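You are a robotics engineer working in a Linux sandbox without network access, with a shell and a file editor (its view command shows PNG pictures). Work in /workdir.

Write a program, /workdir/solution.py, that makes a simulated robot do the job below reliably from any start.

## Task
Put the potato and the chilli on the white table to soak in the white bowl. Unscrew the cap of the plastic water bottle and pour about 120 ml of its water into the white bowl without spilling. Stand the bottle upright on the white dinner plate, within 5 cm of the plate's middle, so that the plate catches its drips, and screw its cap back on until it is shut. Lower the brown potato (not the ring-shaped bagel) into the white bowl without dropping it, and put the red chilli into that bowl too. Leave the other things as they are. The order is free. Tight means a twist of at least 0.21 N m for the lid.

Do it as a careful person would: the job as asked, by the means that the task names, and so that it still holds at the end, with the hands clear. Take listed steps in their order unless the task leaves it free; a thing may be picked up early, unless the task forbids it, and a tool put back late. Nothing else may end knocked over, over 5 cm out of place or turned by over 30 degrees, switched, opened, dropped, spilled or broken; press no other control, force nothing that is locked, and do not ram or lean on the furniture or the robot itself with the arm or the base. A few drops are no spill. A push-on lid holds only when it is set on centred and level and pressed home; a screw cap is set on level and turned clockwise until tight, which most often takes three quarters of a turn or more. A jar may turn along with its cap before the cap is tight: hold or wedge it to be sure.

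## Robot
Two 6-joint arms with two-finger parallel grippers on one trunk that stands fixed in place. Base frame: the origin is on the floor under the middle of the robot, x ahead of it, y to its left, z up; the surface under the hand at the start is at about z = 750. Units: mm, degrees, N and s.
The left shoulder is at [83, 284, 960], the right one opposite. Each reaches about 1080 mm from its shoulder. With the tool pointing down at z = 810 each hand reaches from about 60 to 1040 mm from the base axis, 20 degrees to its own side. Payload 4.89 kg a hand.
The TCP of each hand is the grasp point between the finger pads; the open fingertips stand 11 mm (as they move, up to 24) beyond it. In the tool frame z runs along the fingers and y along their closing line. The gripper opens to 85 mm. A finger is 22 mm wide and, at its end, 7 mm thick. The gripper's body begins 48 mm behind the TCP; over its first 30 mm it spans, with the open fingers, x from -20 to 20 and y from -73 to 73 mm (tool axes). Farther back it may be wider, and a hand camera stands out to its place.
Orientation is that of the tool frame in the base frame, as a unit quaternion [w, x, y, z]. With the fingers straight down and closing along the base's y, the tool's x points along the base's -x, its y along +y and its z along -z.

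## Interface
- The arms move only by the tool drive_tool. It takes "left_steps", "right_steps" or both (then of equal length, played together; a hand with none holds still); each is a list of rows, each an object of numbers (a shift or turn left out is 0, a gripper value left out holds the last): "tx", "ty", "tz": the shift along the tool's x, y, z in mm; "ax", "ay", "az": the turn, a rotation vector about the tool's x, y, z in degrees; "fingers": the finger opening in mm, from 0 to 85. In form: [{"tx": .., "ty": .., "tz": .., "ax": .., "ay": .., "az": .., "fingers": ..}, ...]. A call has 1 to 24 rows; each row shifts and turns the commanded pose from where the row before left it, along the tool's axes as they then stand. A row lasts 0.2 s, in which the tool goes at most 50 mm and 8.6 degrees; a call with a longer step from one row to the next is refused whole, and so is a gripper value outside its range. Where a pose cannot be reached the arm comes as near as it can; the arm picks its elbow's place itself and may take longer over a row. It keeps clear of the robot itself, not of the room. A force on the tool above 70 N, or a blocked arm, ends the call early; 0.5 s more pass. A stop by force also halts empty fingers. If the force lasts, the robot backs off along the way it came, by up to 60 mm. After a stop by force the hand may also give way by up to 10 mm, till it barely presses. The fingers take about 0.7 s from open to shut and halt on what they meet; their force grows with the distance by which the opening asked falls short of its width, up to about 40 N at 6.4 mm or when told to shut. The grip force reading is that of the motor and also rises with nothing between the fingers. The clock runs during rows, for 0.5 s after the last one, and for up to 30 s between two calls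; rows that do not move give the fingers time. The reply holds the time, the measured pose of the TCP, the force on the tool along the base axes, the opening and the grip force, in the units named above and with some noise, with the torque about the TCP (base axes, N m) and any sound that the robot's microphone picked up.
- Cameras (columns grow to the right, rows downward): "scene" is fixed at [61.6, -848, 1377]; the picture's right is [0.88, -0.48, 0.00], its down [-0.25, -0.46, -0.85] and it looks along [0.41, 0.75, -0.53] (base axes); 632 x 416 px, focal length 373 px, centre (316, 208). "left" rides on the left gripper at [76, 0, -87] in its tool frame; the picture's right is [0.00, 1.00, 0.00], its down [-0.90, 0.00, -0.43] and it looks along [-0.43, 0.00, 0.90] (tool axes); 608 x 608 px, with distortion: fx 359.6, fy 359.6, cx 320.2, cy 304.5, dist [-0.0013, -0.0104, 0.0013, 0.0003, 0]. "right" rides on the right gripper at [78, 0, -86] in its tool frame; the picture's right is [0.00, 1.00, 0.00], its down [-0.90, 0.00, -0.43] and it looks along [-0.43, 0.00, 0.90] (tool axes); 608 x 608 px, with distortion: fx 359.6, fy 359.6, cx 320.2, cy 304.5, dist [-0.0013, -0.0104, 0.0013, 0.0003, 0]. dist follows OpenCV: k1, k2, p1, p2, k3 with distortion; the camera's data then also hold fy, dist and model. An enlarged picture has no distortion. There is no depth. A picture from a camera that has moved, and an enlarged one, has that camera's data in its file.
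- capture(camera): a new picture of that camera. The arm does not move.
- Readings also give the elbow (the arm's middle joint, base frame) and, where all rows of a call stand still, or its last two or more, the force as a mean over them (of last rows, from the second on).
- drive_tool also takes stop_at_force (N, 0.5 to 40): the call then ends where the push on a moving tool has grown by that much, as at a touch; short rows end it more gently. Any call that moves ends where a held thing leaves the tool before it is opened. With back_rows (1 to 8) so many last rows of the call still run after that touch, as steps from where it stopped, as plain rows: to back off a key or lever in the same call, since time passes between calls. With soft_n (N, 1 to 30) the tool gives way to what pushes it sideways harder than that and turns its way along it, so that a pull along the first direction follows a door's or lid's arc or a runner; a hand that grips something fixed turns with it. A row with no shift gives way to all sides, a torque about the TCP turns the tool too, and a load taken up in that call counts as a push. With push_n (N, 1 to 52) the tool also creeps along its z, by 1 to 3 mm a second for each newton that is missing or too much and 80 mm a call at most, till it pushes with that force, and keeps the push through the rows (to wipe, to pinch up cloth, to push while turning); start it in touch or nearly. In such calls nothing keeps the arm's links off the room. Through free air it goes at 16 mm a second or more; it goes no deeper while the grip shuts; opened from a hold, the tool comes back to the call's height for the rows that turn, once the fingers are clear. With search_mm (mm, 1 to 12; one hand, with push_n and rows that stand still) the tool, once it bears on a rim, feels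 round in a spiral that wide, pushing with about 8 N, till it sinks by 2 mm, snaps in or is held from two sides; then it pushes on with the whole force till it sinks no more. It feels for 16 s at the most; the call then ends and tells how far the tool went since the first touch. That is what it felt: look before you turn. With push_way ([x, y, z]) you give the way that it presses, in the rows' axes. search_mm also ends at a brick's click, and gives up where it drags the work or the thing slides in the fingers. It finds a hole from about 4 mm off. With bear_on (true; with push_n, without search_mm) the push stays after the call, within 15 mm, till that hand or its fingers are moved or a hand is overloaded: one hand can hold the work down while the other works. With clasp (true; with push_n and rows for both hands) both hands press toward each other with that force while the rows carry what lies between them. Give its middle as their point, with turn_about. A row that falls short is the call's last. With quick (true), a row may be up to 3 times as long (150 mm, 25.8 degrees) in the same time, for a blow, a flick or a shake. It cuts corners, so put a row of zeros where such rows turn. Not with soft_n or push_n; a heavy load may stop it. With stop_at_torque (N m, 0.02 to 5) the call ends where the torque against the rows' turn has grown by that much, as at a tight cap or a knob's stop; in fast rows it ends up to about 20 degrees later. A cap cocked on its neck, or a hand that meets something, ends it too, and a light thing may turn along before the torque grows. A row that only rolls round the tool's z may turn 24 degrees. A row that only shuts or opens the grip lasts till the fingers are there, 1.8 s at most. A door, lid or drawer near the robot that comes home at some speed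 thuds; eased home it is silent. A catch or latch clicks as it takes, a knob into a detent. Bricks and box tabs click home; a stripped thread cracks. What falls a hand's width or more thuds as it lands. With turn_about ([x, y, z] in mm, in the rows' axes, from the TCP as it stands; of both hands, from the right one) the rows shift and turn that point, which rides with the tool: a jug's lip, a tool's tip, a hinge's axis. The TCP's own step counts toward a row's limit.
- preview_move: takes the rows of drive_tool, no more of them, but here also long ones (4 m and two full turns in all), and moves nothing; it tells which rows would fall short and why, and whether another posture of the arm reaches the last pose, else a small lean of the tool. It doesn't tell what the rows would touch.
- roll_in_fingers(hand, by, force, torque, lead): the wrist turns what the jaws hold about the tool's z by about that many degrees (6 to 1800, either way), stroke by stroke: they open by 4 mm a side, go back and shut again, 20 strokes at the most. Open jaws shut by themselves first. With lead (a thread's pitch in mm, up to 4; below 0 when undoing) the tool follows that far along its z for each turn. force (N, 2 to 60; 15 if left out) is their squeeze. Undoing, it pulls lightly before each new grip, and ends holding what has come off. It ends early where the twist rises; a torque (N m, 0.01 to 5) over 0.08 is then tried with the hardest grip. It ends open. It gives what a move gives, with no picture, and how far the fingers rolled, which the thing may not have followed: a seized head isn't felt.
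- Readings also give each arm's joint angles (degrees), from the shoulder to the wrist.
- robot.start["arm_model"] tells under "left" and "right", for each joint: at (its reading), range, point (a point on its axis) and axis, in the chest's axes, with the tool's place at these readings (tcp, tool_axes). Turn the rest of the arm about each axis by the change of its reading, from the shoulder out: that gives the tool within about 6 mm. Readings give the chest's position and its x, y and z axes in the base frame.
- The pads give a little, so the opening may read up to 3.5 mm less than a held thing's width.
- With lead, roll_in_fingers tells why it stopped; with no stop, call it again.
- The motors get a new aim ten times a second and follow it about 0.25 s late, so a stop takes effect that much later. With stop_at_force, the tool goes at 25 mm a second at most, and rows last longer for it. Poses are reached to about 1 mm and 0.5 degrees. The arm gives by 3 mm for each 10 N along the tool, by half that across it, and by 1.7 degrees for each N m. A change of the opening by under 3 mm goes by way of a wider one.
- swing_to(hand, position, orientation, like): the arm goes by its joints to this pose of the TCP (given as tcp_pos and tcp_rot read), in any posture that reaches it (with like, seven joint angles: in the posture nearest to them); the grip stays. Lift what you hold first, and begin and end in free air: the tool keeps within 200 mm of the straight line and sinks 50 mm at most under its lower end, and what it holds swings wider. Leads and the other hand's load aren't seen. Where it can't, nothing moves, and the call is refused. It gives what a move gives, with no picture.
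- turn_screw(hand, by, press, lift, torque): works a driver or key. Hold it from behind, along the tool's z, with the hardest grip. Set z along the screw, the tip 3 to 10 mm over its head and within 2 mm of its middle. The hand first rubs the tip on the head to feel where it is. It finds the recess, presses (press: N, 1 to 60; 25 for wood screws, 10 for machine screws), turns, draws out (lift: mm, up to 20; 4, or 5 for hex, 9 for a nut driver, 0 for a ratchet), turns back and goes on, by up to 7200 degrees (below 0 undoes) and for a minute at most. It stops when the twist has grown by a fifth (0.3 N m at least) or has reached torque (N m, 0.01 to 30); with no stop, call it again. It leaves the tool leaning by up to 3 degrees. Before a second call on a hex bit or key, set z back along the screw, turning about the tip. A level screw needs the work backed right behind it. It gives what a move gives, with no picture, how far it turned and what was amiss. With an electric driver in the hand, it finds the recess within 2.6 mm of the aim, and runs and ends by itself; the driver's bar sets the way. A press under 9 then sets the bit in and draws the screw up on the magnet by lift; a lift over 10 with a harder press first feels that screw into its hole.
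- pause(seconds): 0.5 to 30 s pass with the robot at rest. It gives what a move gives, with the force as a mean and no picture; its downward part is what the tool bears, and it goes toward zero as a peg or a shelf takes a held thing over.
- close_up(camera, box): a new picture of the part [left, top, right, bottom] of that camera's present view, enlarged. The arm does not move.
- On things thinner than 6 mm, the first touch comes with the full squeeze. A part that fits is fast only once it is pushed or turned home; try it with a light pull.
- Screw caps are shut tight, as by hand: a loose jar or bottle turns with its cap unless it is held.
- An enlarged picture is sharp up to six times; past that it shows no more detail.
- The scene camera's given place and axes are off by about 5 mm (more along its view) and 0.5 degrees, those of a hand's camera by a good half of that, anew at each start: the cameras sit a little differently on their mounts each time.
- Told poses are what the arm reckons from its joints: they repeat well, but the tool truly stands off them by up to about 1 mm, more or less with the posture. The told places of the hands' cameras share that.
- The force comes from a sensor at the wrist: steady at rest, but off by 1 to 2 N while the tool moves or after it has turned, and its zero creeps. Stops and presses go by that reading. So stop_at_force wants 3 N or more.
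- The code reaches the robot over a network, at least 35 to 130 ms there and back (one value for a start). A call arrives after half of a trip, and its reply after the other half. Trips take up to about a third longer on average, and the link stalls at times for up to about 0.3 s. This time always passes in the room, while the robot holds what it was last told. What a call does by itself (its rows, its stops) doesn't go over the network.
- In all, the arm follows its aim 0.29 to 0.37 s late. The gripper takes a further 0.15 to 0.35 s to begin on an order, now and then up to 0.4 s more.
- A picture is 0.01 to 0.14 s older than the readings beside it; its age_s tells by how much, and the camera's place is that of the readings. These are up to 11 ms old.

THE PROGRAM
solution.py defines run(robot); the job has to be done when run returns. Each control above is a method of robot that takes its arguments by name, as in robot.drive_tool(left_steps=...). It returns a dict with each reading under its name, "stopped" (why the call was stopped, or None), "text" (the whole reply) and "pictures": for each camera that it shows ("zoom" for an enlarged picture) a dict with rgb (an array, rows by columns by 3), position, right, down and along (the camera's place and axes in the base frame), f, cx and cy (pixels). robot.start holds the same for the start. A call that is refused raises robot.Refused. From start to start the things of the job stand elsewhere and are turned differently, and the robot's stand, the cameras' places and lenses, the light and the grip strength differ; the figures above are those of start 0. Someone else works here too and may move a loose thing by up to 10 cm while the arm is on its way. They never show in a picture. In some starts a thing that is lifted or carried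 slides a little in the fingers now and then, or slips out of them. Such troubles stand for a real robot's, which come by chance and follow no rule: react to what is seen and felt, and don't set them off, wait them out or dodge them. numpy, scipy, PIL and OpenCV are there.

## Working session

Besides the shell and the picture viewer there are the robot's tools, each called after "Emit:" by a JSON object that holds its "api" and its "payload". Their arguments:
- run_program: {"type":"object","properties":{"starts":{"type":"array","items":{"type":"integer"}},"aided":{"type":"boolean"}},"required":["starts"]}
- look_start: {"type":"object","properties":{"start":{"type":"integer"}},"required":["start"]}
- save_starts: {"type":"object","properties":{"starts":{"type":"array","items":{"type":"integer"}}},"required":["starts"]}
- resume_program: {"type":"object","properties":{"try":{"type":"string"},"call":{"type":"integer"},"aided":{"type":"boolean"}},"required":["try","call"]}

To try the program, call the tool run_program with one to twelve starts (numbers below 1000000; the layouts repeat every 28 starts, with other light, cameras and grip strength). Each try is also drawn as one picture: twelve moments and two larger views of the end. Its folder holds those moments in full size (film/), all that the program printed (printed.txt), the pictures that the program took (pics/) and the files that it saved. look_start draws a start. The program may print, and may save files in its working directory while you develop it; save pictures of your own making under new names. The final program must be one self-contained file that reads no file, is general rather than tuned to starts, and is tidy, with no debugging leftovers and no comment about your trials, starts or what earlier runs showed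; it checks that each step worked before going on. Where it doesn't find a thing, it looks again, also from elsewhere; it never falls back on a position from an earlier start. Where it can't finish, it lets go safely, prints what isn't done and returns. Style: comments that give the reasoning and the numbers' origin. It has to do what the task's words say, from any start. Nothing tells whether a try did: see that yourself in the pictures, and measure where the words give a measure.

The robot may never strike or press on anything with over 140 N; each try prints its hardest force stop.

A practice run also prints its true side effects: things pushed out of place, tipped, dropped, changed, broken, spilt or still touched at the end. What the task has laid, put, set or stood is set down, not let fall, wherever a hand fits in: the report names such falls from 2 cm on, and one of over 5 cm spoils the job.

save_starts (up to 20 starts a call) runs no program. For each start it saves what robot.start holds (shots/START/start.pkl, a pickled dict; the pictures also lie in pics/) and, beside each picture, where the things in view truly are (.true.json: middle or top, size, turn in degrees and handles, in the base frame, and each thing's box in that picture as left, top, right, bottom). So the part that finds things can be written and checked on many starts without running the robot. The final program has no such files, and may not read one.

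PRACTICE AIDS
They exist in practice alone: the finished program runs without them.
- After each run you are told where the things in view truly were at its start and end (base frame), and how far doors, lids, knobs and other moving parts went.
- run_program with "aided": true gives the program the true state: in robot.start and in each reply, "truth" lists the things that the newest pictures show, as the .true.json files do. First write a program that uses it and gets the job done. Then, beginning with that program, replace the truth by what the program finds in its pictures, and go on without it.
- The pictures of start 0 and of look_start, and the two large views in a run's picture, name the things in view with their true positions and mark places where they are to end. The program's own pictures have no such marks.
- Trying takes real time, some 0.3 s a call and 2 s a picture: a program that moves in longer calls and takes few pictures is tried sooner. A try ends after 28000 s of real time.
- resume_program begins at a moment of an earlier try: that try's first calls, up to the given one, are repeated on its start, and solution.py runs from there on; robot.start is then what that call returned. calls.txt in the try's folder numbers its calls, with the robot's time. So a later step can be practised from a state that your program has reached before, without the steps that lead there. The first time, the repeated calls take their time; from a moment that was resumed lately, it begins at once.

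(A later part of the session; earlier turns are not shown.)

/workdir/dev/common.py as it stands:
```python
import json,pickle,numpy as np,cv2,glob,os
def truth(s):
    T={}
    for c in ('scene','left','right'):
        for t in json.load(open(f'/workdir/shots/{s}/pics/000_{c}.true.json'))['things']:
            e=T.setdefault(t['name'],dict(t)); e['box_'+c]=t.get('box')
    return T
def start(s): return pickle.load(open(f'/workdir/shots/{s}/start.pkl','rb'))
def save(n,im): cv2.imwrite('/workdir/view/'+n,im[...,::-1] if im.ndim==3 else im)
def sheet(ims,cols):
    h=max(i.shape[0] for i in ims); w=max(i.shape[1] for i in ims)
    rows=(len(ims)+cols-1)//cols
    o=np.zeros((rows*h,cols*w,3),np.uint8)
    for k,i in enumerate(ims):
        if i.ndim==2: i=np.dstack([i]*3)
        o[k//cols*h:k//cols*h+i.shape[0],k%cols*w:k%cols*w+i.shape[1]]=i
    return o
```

View /workdir/view/scene0.png

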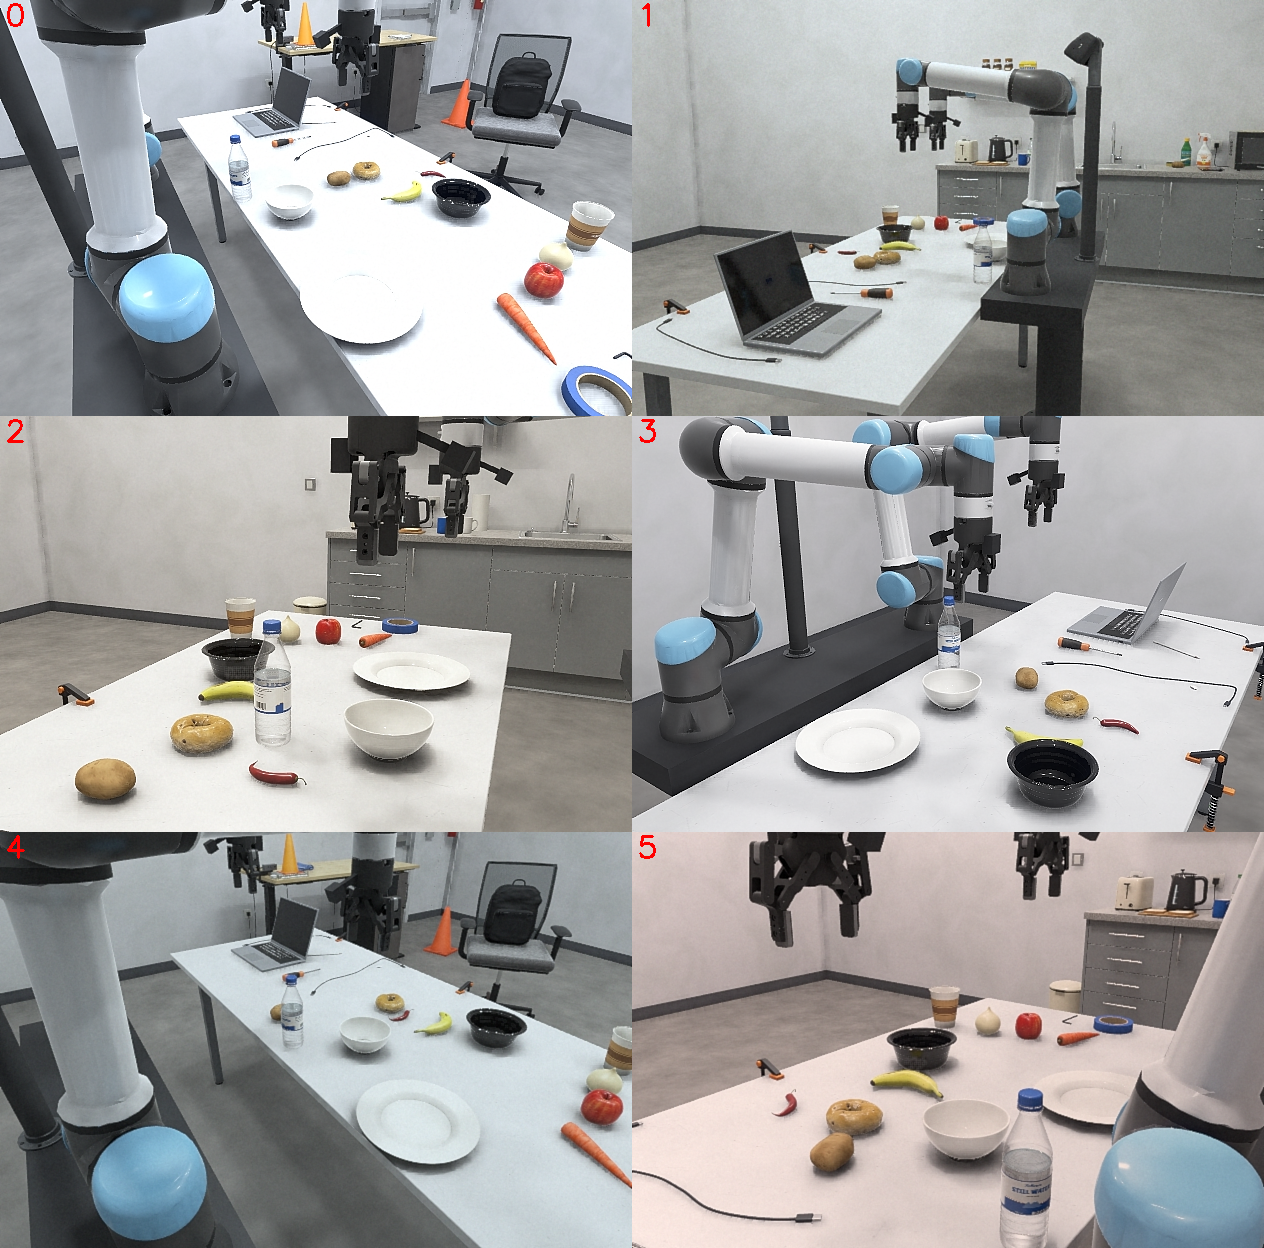

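View /workdir/view/scene6.png

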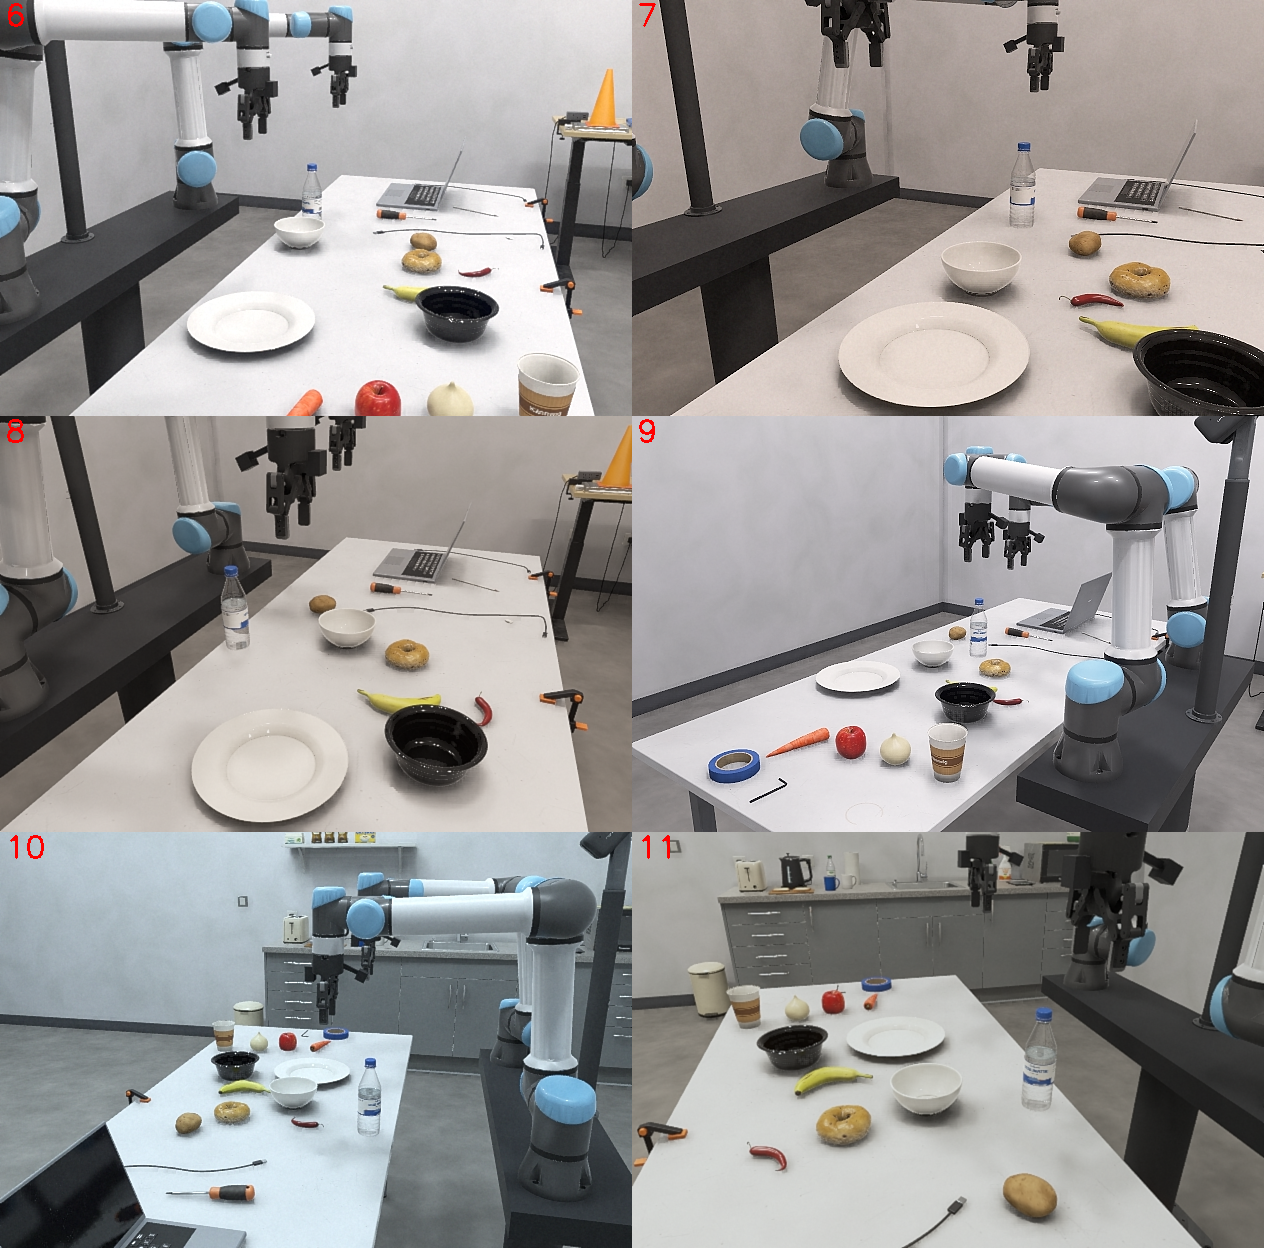

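View /workdir/view/scene12.png

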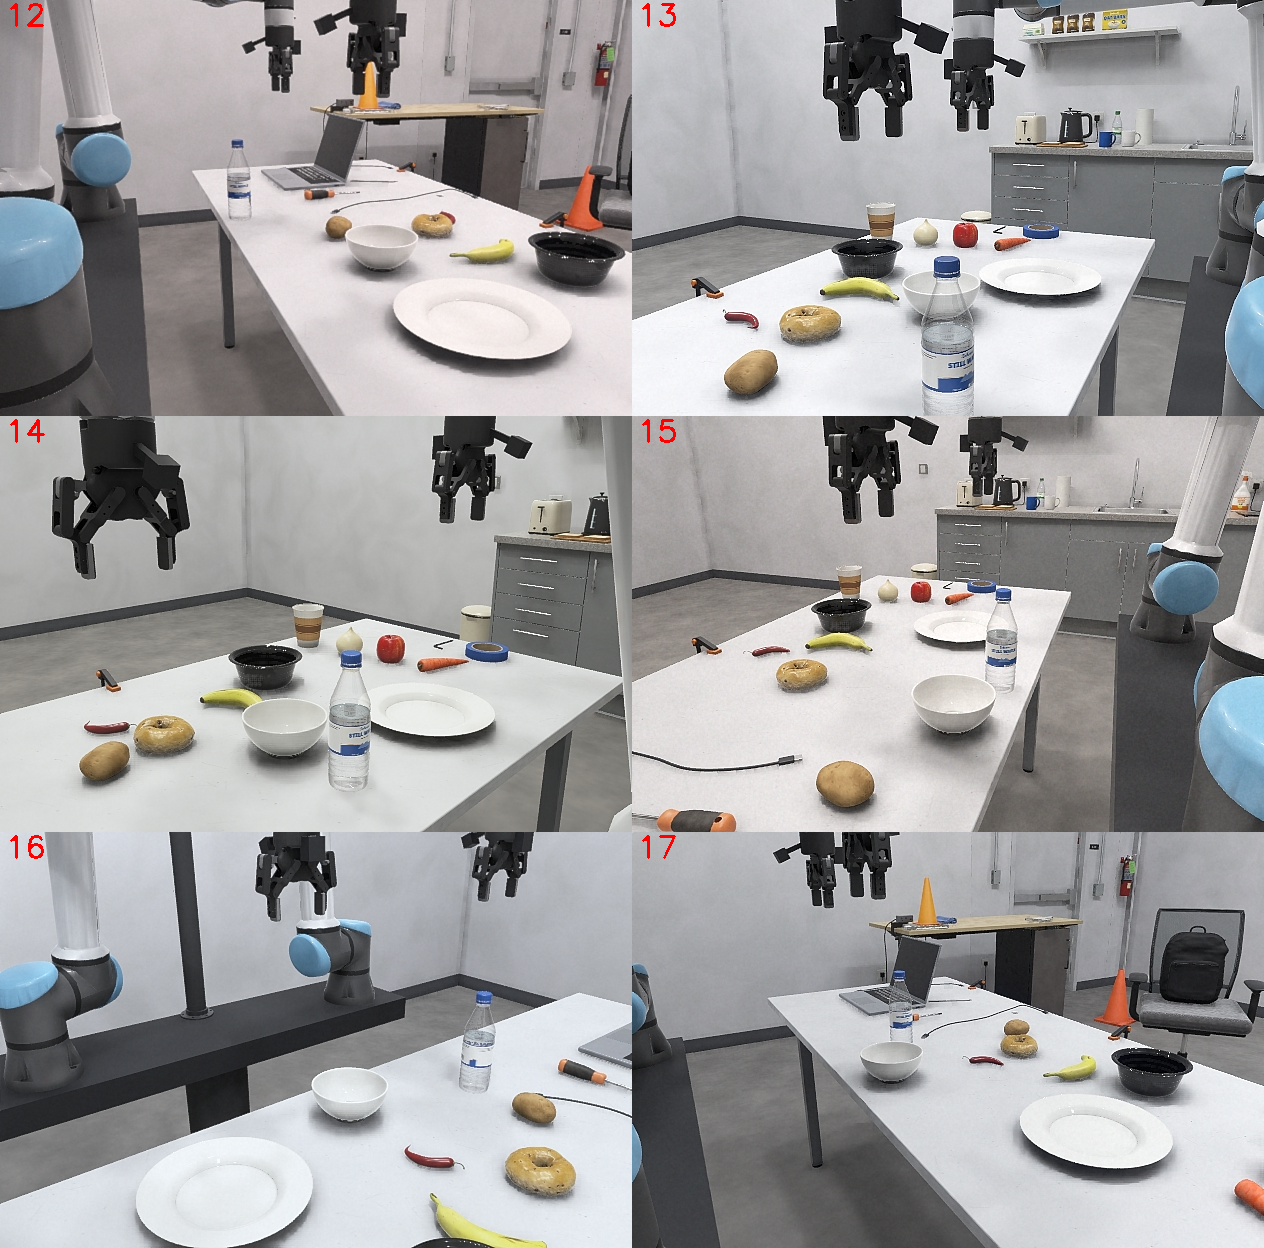

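```bash
cd /workdir/dev; python3 -c "
from common import *
ims=[]
for s in [1,2,3,5,7,9,10,11]:
  for c in ('right','left'):
    im=start(s)['pictures'][c]['rgb'].copy(); im=cv2.resize(im,(380,380),interpolation=cv2.INTER_AREA); cv2.putText(im,str(s),(5,25),0,1,(255,0,0),2); ims.append(im)
save('hand.png',sheet(ims,4))
for s in range(0,12):
    p=start(s)['pictures']
    print(s,[(p[c]['f'],p[c]['cx'],p[c]['cy'],p[c]['dist'].tolist()) for c in ('left','right')])
"
```

```text
0 [(359.6, 320.2, 304.5, [-0.0013, -0.0104, 0.0013, 0.0003, 0.0]), (359.6, 320.2, 304.5, [-0.0013, -0.0104, 0.0013, 0.0003, 0.0])]
1 [(359.6, 320.2, 304.5, [-0.0013, -0.0104, 0.0013, 0.0003, 0.0]), (359.6, 320.2, 304.5, [-0.0013, -0.0104, 0.0013, 0.0003, 0.0])]
2 [(359.6, 320.2, 304.5, [-0.0013, -0.0104, 0.0013, 0.0003, 0.0]), (359.6, 320.2, 304.5, [-0.0013, -0.0104, 0.0013, 0.0003, 0.0])]
3 [(359.6, 320.2, 304.5, [-0.0013, -0.0104, 0.0013, 0.0003, 0.0]), (359.6, 320.2, 304.5, [-0.0013, -0.0104, 0.0013, 0.0003, 0.0])]
4 [(359.6, 320.2, 304.5, [-0.0013, -0.0104, 0.0013, 0.0003, 0.0]), (359.6, 320.2, 304.5, [-0.0013, -0.0104, 0.0013, 0.0003, 0.0])]
5 [(359.6, 320.2, 304.5, [-0.0013, -0.0104, 0.0013, 0.0003, 0.0]), (359.6, 320.2, 304.5, [-0.0013, -0.0104, 0.0013, 0.0003, 0.0])]
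6 [(359.6, 320.2, 304.5, [-0.0013, -0.0104, 0.0013, 0.0003, 0.0]), (359.6, 320.2, 304.5, [-0.0013, -0.0104, 0.0013, 0.0003, 0.0])]
7 [(359.6, 320.2, 304.5, [-0.0013, -0.0104, 0.0013, 0.0003, 0.0]), (359.6, 320.2, 304.5, [-0.0013, -0.0104, 0.0013, 0.0003, 0.0])]
8 [(359.6, 320.2, 304.5, [-0.0013, -0.0104, 0.0013, 0.0003, 0.0]), (359.6, 320.2, 304.5, [-0.0013, -0.0104, 0.0013, 0.0003, 0.0])]
9 [(359.6, 320.2, 304.5, [-0.0013, -0.0104, 0.0013, 0.0003, 0.0]), (359.6, 320.2, 304.5, [-0.0013, -0.0104, 0.0013, 0.0003, 0.0])]
10 [(359.6, 320.2, 304.5, [-0.0013, -0.0104, 0.0013, 0.0003, 0.0]), (359.6, 320.2, 304.5, [-0.0013, -0.0104, 0.0013, 0.0003, 0.0])]
11 [(359.6, 320.2, 304.5, [-0.0013, -0.0104, 0.0013, 0.0003, 0.0]), (359.6, 320.2, 304.5, [-0.0013, -0.0104, 0.0013, 0.0003, 0.0])]
```

View /workdir/view/hand.png

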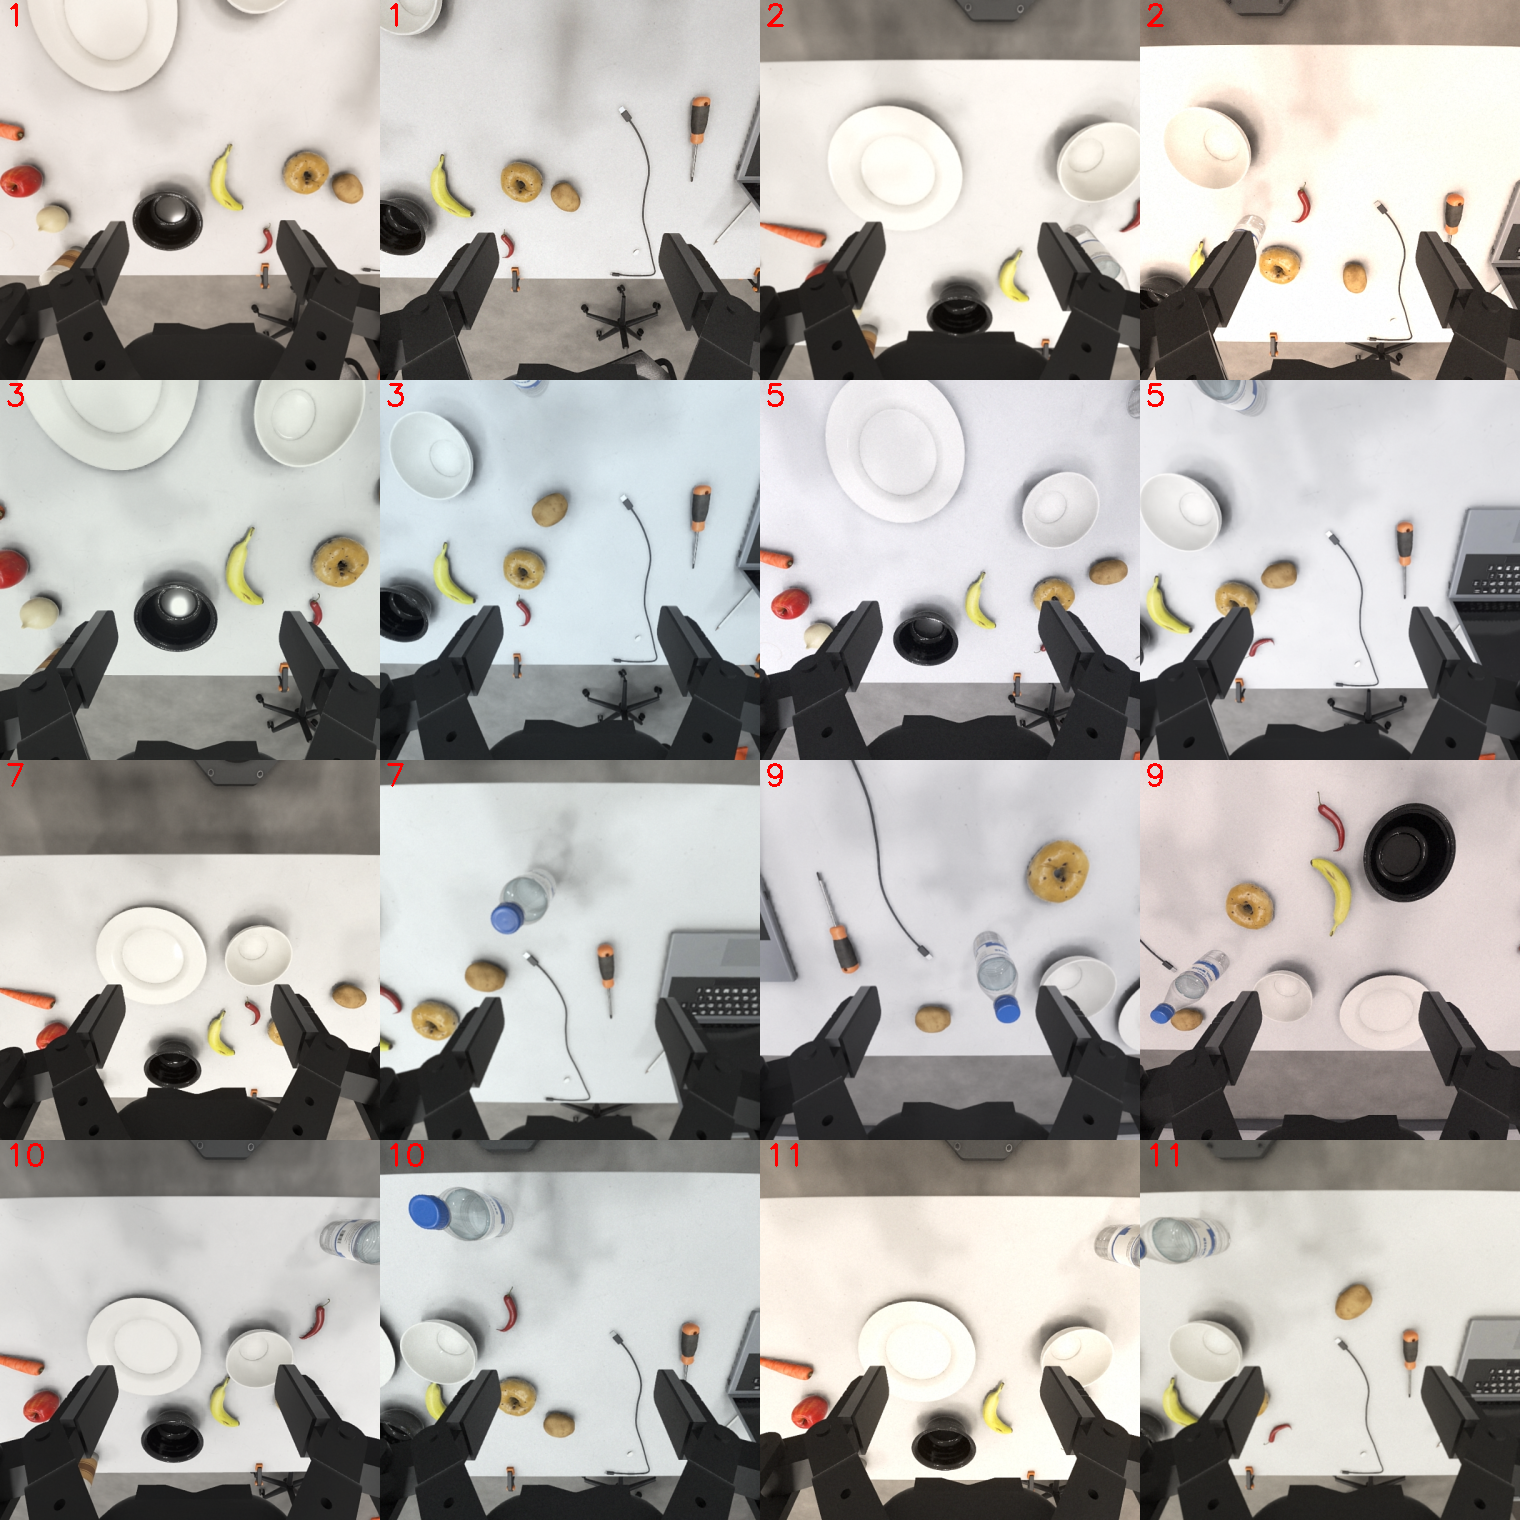

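```bash
cd /workdir/dev; python3 -c "
from common import *
from scipy.spatial.transform import Rotation as Ro
np.set_printoptions(precision=3,suppress=True,linewidth=150)
for s in (0,5,9):
  for h in ('left','right'):
    m=start(s)['arm_model'][h]
    ax=np.array(m['axis']);pt=np.array(m['point']);R=np.eye(3);t=np.zeros(3)
    out=[]
    for j in range(7):
        if j==2: continue
        a=R@ax[j]; p=R@pt[j]+t
        out.append((np.round(a,3),np.round(p,1)))
        Q=Ro.from_rotvec(a/np.linalg.norm(a)*np.radians(0-m['at'][j])).as_matrix()
        R,t=Q@R,Q@(t-p)+p
    if s==0:
        for o in out: print(o[0],o[1])
    print(s,h,R@np.array(m['tcp'])+t, (R@np.array(m['tool_axes']).T).T.round(3).tolist(), m['range'] if s==9 else '')
"
```

```text
[ 0.  0. -1.] [ 60. 420.   0.]
[-0.  1.  0.] [ 60. 282.   0.]
[-0.  1. -0.] [ 60.1 413.  425. ]
[ 0. -1. -0.] [ 60.1 413.  816.9]
[ 1.  0. -0.] [ 60.2 286.  816.9]
[-0.  1.  0.] [160.1 186.  816.8]
0 left [160.236  43.945 816.796] [[-1.0, -0.0, 0.0], [-0.0, 0.0, -1.0], [0.0, -1.0, -0.0]] 
[0. 0. 1.] [  60. -420.    0.]
[0. 1. 0.] [  60. -282.    0.]
[0. 1. 0.] [  60. -413.  425.]
[-0. -1.  0.] [  60. -413.  817.]
[-1.  0.  0.] [  59.9 -286.   817. ]
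[ 0.  1. -0.] [ 160. -186.  817.]
0 right [159.969 -43.935 817.02 ] [[-1.0, 0.0, 0.0], [0.0, 0.0, 1.0], [0.0, 1.0, -0.0]] 
5 left [159.902  43.854 817.095] [[-1.0, -0.0, -0.0], [0.0, -0.0, -1.0], [0.0, -1.0, 0.0]] 
5 right [159.994 -44.003 817.011] [[-1.0, 0.0, -0.0], [-0.0, -0.0, 1.0], [0.0, 1.0, 0.0]] 
9 left [159.98   43.887 817.035] [[-1.0, 0.0, 0.0], [-0.0, 0.0, -1.0], [-0.0, -1.0, -0.0]] [[-170.0, 170.0], [-95.0, 112.0], [0.0, 0.0], [2.0, 164.0], [-66.0, 273.0], [-170.0, 170.0], [-175.0, 175.0]]
9 right [160.017 -43.936 817.04 ] [[-1.0, 0.0, -0.0], [-0.0, -0.0, 1.0], [0.0, 1.0, 0.0]] [[-170.0, 170.0], [-95.0, 112.0], [0.0, 0.0], [2.0, 164.0], [-66.0, 273.0], [-170.0, 170.0], [-175.0, 175.0]]
```

```bash
cd /workdir/dev; cat > lib0.py <<'E'
import numpy as np, cv2, pickle
from scipy.spatial.transform import Rotation
np.set_printoptions(precision=2,suppress=True,linewidth=160)
UP=np.array([0,0,1.]); MIRROR=np.diag([1.,-1,1])
def rot(axis,deg):
    c,s=np.cos(np.radians(deg)),np.sin(np.radians(deg))
    return np.array({'x':[[1,0,0],[0,c,-s],[0,s,c]],'y':[[c,0,s],[0,1,0],[-s,0,c]],'z':[[c,-s,0],[s,c,0],[0,0,1]]}[axis])
DOWN=np.diag([-1.,1,-1])
def down(yaw=0): return rot('z',yaw)@DOWN
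def level(az): return rot('z',az)@np.array([[0,0,1.],[0,-1,0],[1,0,0]])
R0=np.array([[-1.,0,0],[0,0,1],[0,1,0]])
def ik(side,p,R,flip):
    if side=='left': p,R=MIRROR@p,MIRROR@R@MIRROR
    w=p-242*R[:,2]-[60,-420,960]; rho=np.hypot(w[0],w[1])
    if rho<140: return None
    q1=np.degrees(np.arctan2(w[1],w[0])-np.arcsin(134/rho))
    A=rot('z',-q1); w=A@w; Q=A@R; z=Q[:,2]
    q6=flip*np.degrees(np.arccos(np.clip(z[1],-1,1)))
    phi=np.degrees(np.arctan2(-z[0]*flip,-z[2]*flip))
    E=(rot('y',phi)@rot('x',-q6)).T@Q@R0.T
    q7=np.degrees(np.arctan2(E[0,2],E[0,0]))
    u=w-100*rot('y',phi)[:,0]; d2=u[0]**2+u[2]**2
    c=(d2-425**2-392**2)/(2*425*392)
    if abs(c)>1: return None
    q4=np.arccos(c); q2=np.degrees(np.arctan2(u[0],u[2])-np.arctan2(392*np.sin(q4),425+392*np.cos(q4))); q4=np.degrees(q4)
    q5=(q2+q4-phi+76)%360-76
    return np.array([q1,q2,0,q4,q5,q6,q7])
class Bot:
    def __init__(s,robot): s.r=robot; s.s=robot.start; s.T={}; s.note(robot.start); s.n=0; s.log=[]
    def note(s,o):
        for t in o.get('truth') or []: s.T[t['name']]=t
    def call(s,name,show=False,**k):
        o=getattr(s.r,name)(**k); s.n+=1; s.note(o)
        if 'left_tcp_pos' in o: s.s=o
        if o.get('stopped') or show: print('#',s.n,name,'stopped:',o.get('stopped'), o['text'] if show else '')
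        return o
    def pose(s,h):
        q=s.s[h+'_tcp_rot']; return np.array(s.s[h+'_tcp_pos']),Rotation.from_quat([*q[1:],q[0]]).as_matrix()
    def rows(s,h,poses,step=40,turn=7,fingers=None):
        p0,Ra=s.pose(h); rows=[]
        for p,R in poses:
            p=np.array(p,float); rv=Rotation.from_matrix(Ra.T@R).as_rotvec()
            n=int(max(1,np.ceil(np.linalg.norm(p-p0)/step),np.ceil(np.degrees(np.linalg.norm(rv))/turn)))
            for i in range(n):
                Q=Ra@Rotation.from_rotvec(rv*i/n).as_matrix()
                r=dict(zip(('tx','ty','tz','ax','ay','az'),map(float,[*(Q.T@(p-p0)/n),*np.degrees(rv/n)])))
                if fingers is not None: r['fingers']=fingers
                rows.append(r)
            p0,Ra=p,R
        return rows
    def path(s,h,poses,step=40,turn=7,fingers=None,**k):
        rows=s.rows(h,poses,step,turn,fingers)
        for i in range(0,len(rows),24):
            o=s.call('drive_tool',**{h+'_steps':rows[i:i+24]},**k)
            if o['stopped']: break
        p,R=s.pose(h); e=np.linalg.norm(p-poses[-1][0])
        if e>2: print('  off',h,p-poses[-1][0])
        return o
    def move(s,h,p,R=None,**k): return s.path(h,[(np.array(p,float),s.pose(h)[1] if R is None else R)],**k)
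    def grip(s,h,w,**k): return s.call('drive_tool',**{h+'_steps':[{'fingers':w},{},{}]},**k)
    def swing(s,h,p,R,flip,**k):
        q=Rotation.from_matrix(R).as_quat(); like=ik(h,np.array(p,float),R,flip)
        o=s.call('swing_to',hand=h,position=[float(x) for x in p],orientation=[float(x) for x in (q[3],*q[:3])],like=[float(x) for x in like],**k)
        print('swing',like,s.s[h+'_joint angles'],s.s['clock']); return o
    def pic(s,c,box=None):
        o=s.call('capture',camera=c) if box is None else s.call('close_up',camera=c,box=[int(b) for b in box])
        return list(o['pictures'].values())[0]
    def zoom(s,pt,r):
        c=s.r.start['pictures']['scene'] if not hasattr(s,'scene') else s.scene
        d=np.array(pt)-c['position']; z=d@c['along']; u=c['cx']+c['f']*(d@c['right'])/z; v=c['cy']+c['f']*(d@c['down'])/z; k=c['f']*r/z
        try: return s.pic('scene',[max(0,u-k),max(0,v-k),min(632,u+k),min(416,v+k)])
        except s.r.Refused as e: print(e)
    def show(s,h,tag=''):
        o=s.s; print(tag,'#',s.n,'t',o['clock'],'p',o[h+'_tcp_pos'],'F',o[h+'_ft_force'],'M',o[h+'_moment'],'w',o[h+'_grip_width'],o[h+'_finger_force'])
E
cat > e1.py <<'E'
def run(robot):
    b=Bot(robot); T=b.T
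    B=np.array(T['still water bottle']['centre']); W=np.array(T['cereal bowl']['centre']); P=np.array(T['dinner plate']['centre'])
    b.zoom(B,125)
    H,C='right','left'
    az=75; R=level(az); z=R[:,2]
    g=np.array([B[0],B[1],865])
    print(ik(H,g,R,-1),ik(H,g,R,1))
    b.move(C,[560,400,1200],show=True)
    b.swing(H,g-150*z+[0,0,150],R,-1,show=True)
    b.zoom(g-280*z+[0,0,170],230)
    b.move(H,g-200*z+[0,0,30]); b.pic(H)
    b.move(H,g-100*z+[0,0,10]); b.pic(H)
    b.move(H,g-60*z); b.pic(H)
    b.move(H,g,step=15); b.pic(H)
    b.grip(H,0,show=True); b.pic(H)
    b.zoom(g-100*z,230)
    top=np.array([B[0],B[1],966])
    b.move(C,top+[0,0,100],down(-20)); b.pic(C)
    b.move(C,top+[0,0,40]); b.pic(C)
    b.move(C,top+[0,0,10],step=10,fingers=50); b.pic(C)
    b.zoom(top+[0,0,50],160)
    b.zoom(top,50)
    o=b.call('roll_in_fingers',hand=C,by=-720,force=40,torque=1.5,lead=-3,show=True)
    b.zoom(top,50); b.pic(C)
    print(T['lid'],T['still water bottle'])
    p,_=b.pose(C)
    b.move(C,p+[0,0,30],step=5,stop_at_force=6,show=True)
    b.zoom(top,50); b.pic(C)
    print(T['lid'],T['still water bottle'])
E
cat lib0.py e1.py > ../solution.py; python3 -c "
from lib0 import *
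print(ik('left',np.array([572.5, 372.6, 1197.8]),down(),1),ik('right',np.array([543.3, -138.7, 1166.7]),down(),1))
for az in (0,30,60,75,90): print(az,ik('right',np.array([586,6,865.]),level(az),-1))
"
```

```text
[-9.81  1.19  0.   80.76 81.95 90.   -9.81] [16.34  7.01  0.   79.06 86.07 90.   16.34]
0 [  41.14   39.63    0.    105.69   55.31 -131.14   -0.  ]
30 [ 26.19  33.94   0.   118.52  62.46 -86.19   0.  ]
60 [ 11.15  35.43   0.   115.1   60.53 -41.15   0.  ]
75 [  7.04  38.78   0.   107.56  56.35 -22.04   0.  ]
90 [ 5.37 43.5   0.   97.19 50.69 -5.37  0.  ]
```

```bash
cd /workdir/dev; sed -i 's/az=75/az=35/' e1.py; cat lib0.py e1.py > ../solution.py
```

```text
(no output)
```

Emit:
{"api": "run_program", "payload": {"starts": [14], "aided": true}}

```text
start 14: the program ran to its end; ended at 47 s after 29 calls; force stops 0; side effects: cold water bottle is still touched; cold water bottle/cap is still touched; picture: runs/003_start14/film.png
truly, at the start (base frame, mm): still water bottle middle [586.0, 6.0, 856.0], turned -92.0 degrees; cereal bowl middle [737.0, 4.0, 784.0], turned 59.0 degrees; dinner plate middle [644.0, -292.0, 762.0], turned 75.0 degrees; potato middle [881.0, 264.0, 774.0], turned 107.0 degrees; chilli middle [1024.0, 190.0, 759.0], turned -145.0 degrees; lid middle [586.0, 6.0, 960.0], turned -92.0 degrees; wide usb plug middle [746.0, 388.0, 753.0], turned -140.0 degrees
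truly, at the end (base frame, mm): still water bottle middle [586.0, 6.0, 856.0], turned -92.0 degrees; cereal bowl middle [737.0, 4.0, 784.0], turned 59.0 degrees; dinner plate middle [644.0, -292.0, 762.0], turned 75.0 degrees; potato middle [881.0, 264.0, 774.0], turned 107.0 degrees; chilli middle [1024.0, 190.0, 759.0], turned -145.0 degrees; lid middle [586.0, 7.0, 998.0], turned -133.0 degrees; raisin bagel middle [910.0, 143.0, 769.0]; banana middle [945.0, -58.0, 766.0]; wide usb plug middle [746.0, 388.0, 753.0], turned -140.0 degrees
: 62.9
right_finger_force: 33.6
right_joint angles: [23.3, 33.6, 0.0, 119.0, 62.6, -78.3, 0.0]
right_elbow: [272.9, -320.0, 1313.9]
right joints allow a turn about the tool's z of: [170.0, -170.0]
chest position: [-0.1, -0.1, 959.9]
chest axes: [[1.0, 0.0, 0.0], [0.0, 1.0, 0.0], [0.0, 0.0, 1.0]]
# 24 roll_in_fingers stopped: it has come off its thread and is still held clock: 45.1
left_tcp_pos: [586.5, 6.3, 984.3]
left_tcp_rot: [0.002, 0.865, -0.502, -0.002]
left_ft_force: [6.8, 3.2, 3.3]
left_moment: [-0.47, 0.92, -0.18]
left_grip_width: 31.1
left_finger_force: 34.2
left_joint angles: [26.6, 25.5, 0.0, 81.8, 107.1, 89.8, 146.4]
left_elbow: [220.1, 332.1, 1344.1]
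right_tcp_pos: [586.6, 6.2, 865.4]
right_tcp_rot: [-0.213, 0.675, 0.212, 0.674]
right_ft_force: [-1.0, 3.0, 3.0]
right_moment: [-0.29, 0.41, -0.33]
right_grip_width: 62.9
right_finger_force: 33.7
right_joint angles: [23.3, 33.6, 0.0, 119.0, 62.5, -78.3, 0.0]
right_elbow: [272.9, -321.1, 1314.0]
chest position: [-0.1, -0.1, 959.9]
chest axes: [[1.0, 0.0, 0.0], [0.0, 1.0, 0.0], [0.0, 0.0, 1.0]]
fingers rolled: -320.0
strokes: 3
stopped: it has come off its thread and is still held
{'name': 'lid', 'centre': [586.0, 6.0, 968.0], 'size': [32.0, 32.0, 13.0], 'yaw': -133.0, 'tilt': 0, 'foot_top_z': [961.0, 975.0]} {'name': 'still water bottle', 'centre': [586.0, 6.0, 856.0], 'size': [64.0, 64.0, 213.0], 'yaw': -92.0, 'tilt': 0, 'foot_top_z': [750.0, 963.0]}
# 27 drive_tool stopped: None clock: 47.2
left_tcp_pos: [586.0, 6.2, 1014.1]
left_tcp_rot: [0.002, 0.865, -0.502, -0.002]
left_ft_force: [0.5, -0.3, -0.4]
left_moment: [0.05, 0.06, -0.02]
left_grip_width: 31.1
left_finger_force: 33.6
left_joint angles: [26.6, 24.4, 0.0, 79.0, 103.1, 89.8, 146.4]
left_elbow: [214.1, 335.0, 1347.0]
right_tcp_pos: [586.6, 6.2, 865.4]
right_tcp_rot: [-0.213, 0.675, 0.213, 0.674]
right_ft_force: [-0.7, 2.9, 2.4]
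right_moment: [-0.25, 0.3, -0.3]
right_grip_width: 62.9
right_finger_force: 33.2
right_joint angles: [23.3, 33.6, 0.0, 119.0, 62.5, -78.3, 0.0]
right_elbow: [272.9, -321.1, 1314.0]
left joints allow a turn about the tool's z of: [320.0, -20.0]
chest position: [-0.1, -0.1, 959.9]
chest axes: [[1.0, 0.0, 0.0], [0.0, 1.0, 0.0], [0.0, 0.0, 1.0]]
{'name': 'lid', 'centre': [586.0, 7.0, 998.0], 'size': [32.0, 32.0, 13.0], 'yaw': -133.0, 'tilt': 0, 'foot_top_z': [991.0, 1004.0]} {'name': 'still water bottle', 'centre': [586.0, 6.0, 856.0], 'size': [64.0, 64.0, 213.0], 'yaw': -92.0, 'tilt': 0, 'foot_top_z': [750.0, 963.0]}
```

```bash
cd /workdir; ls runs/003_start14 runs/003_start14/pics | tr '\n' ' '; cut -c1-200 runs/003_start14/calls.txt | head -40; head -24 runs/003_start14/printed.txt; cat > dev/sheet.py <<'E'
import sys,glob
from common import *
d=glob.glob('/workdir/runs/'+sys.argv[1]+'*')[0]; pat=sys.argv[2]; size=int(sys.argv[3]); cols=int(sys.argv[4])
fs=sorted(glob.glob(d+'/pics/*'+pat+'*.png'))
if len(sys.argv)>5: fs=eval('fs['+sys.argv[5]+']') if ':' in sys.argv[5] else [f for f in fs if int(os.path.basename(f).split('_')[0]) in eval('['+sys.argv[5]+']')]
ims=[]
for f in fs:
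    im=cv2.imread(f)[...,::-1]; k=size/max(im.shape[:2]); im=cv2.resize(im,None,fx=k,fy=k,interpolation=cv2.INTER_AREA).copy()
    cv2.putText(im,os.path.basename(f)[:-4],(3,16),0,0.55,(255,0,0),2); ims.append(im)
save('s.png',sheet(ims,cols)); print(len(ims))
E
cd dev; python3 sheet.py 003 zoom 520 3; cp ../view/s.png ../view/s1.png;  python3 sheet.py 003 '[tf]' 450 3
```

```text
runs/003_start14: calls.txt film film.png pics printed.txt solution.py  runs/003_start14/pics: 000_left.json 000_left.png 000_right.json 000_right.png 000_scene.json 000_scene.png 001_zoom.json 001_zoom.png 005_zoom.json 005_zoom.png 007_right.json 007_right.png 009_right.json 009_right.png 011_right.json 011_right.png 014_right.json 014_right.png 016_right.json 016_right.png 017_zoom.json 017_zoom.png 020_left.json 020_left.png 022_left.json 022_left.png 024_left.json 024_left.png 025_zoom.json 025_zoom.png 026_zoom.json 026_zoom.png 029_zoom.json 029_zoom.png 030_left.json 030_left.png 032_zoom.json 032_zoom.png 033_left.json 033_left.png 1 0.1 s close_up
2 1.6 s drive_tool
3 5.7 s swing_to
4 5.8 s close_up
5 7.3 s drive_tool
6 7.4 s capture
7 8.8 s drive_tool
8 8.8 s capture
9 10.0 s drive_tool
10 10.1 s capture
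11 11.8 s drive_tool
12 11.9 s capture
13 14.3 s drive_tool
14 14.4 s capture
15 14.5 s close_up
16 17.6 s drive_tool
17 17.7 s capture
18 18.9 s drive_tool
19 19.0 s capture
20 20.5 s drive_tool
21 20.6 s capture
22 20.7 s close_up
23 20.8 s close_up
24 45.1 s roll_in_fingers
25 45.2 s close_up
26 45.2 s capture
27 47.2 s drive_tool
28 47.3 s close_up
29 47.4 s capture
[ 23.32  33.67   0.   119.15  62.82 -78.32   0.  ] [ 23.32  62.65   0.   111.91 264.56  78.32 180.  ]
# 2 drive_tool stopped: None clock: 1.6
left_tcp_pos: [559.7, 399.8, 1200.1]
left_tcp_rot: [0.002, 0.0, 1.0, -0.001]
left_ft_force: [0.2, -0.4, 0.0]
left_moment: [0.07, 0.03, -0.02]
left_grip_width: 85.1
left_finger_force: 0.0
left_joint angles: [-13.3, -0.9, 0.0, 82.6, 81.8, 89.9, -13.3]
left_elbow: [54.8, 411.9, 1384.9]
right_tcp_pos: [528.3, -186.6, 1166.1]
right_tcp_rot: [0.0, 0.0, 1.0, 0.001]
right_ft_force: [-0.4, -0.3, -0.6]
right_moment: [0.04, -0.04, 0.01]
right_grip_width: 85.1
right_finger_force: 0.0
right_joint angles: [11.6, 1.9, 0.0, 84.7, 86.7, 89.9, 11.6]
right_elbow: [72.1, -410.0, 1385.1]
left joints allow a turn about the tool's z of: [160.0, -180.0]
chest position: [-0.1, 0.0, 959.9]
chest axes: [[1.0, 0.0001, 0.0], [-0.0001, 1.0, -0.0001], [0.0, 0.0001, 1.0]]
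# 3 swing_to stopped: None clock: 5.7
left_tcp_pos: [560.1, 399.4, 1200.1]
left_tcp_rot: [0.0, 0.0, 1.0, 0.0]
7
12
```

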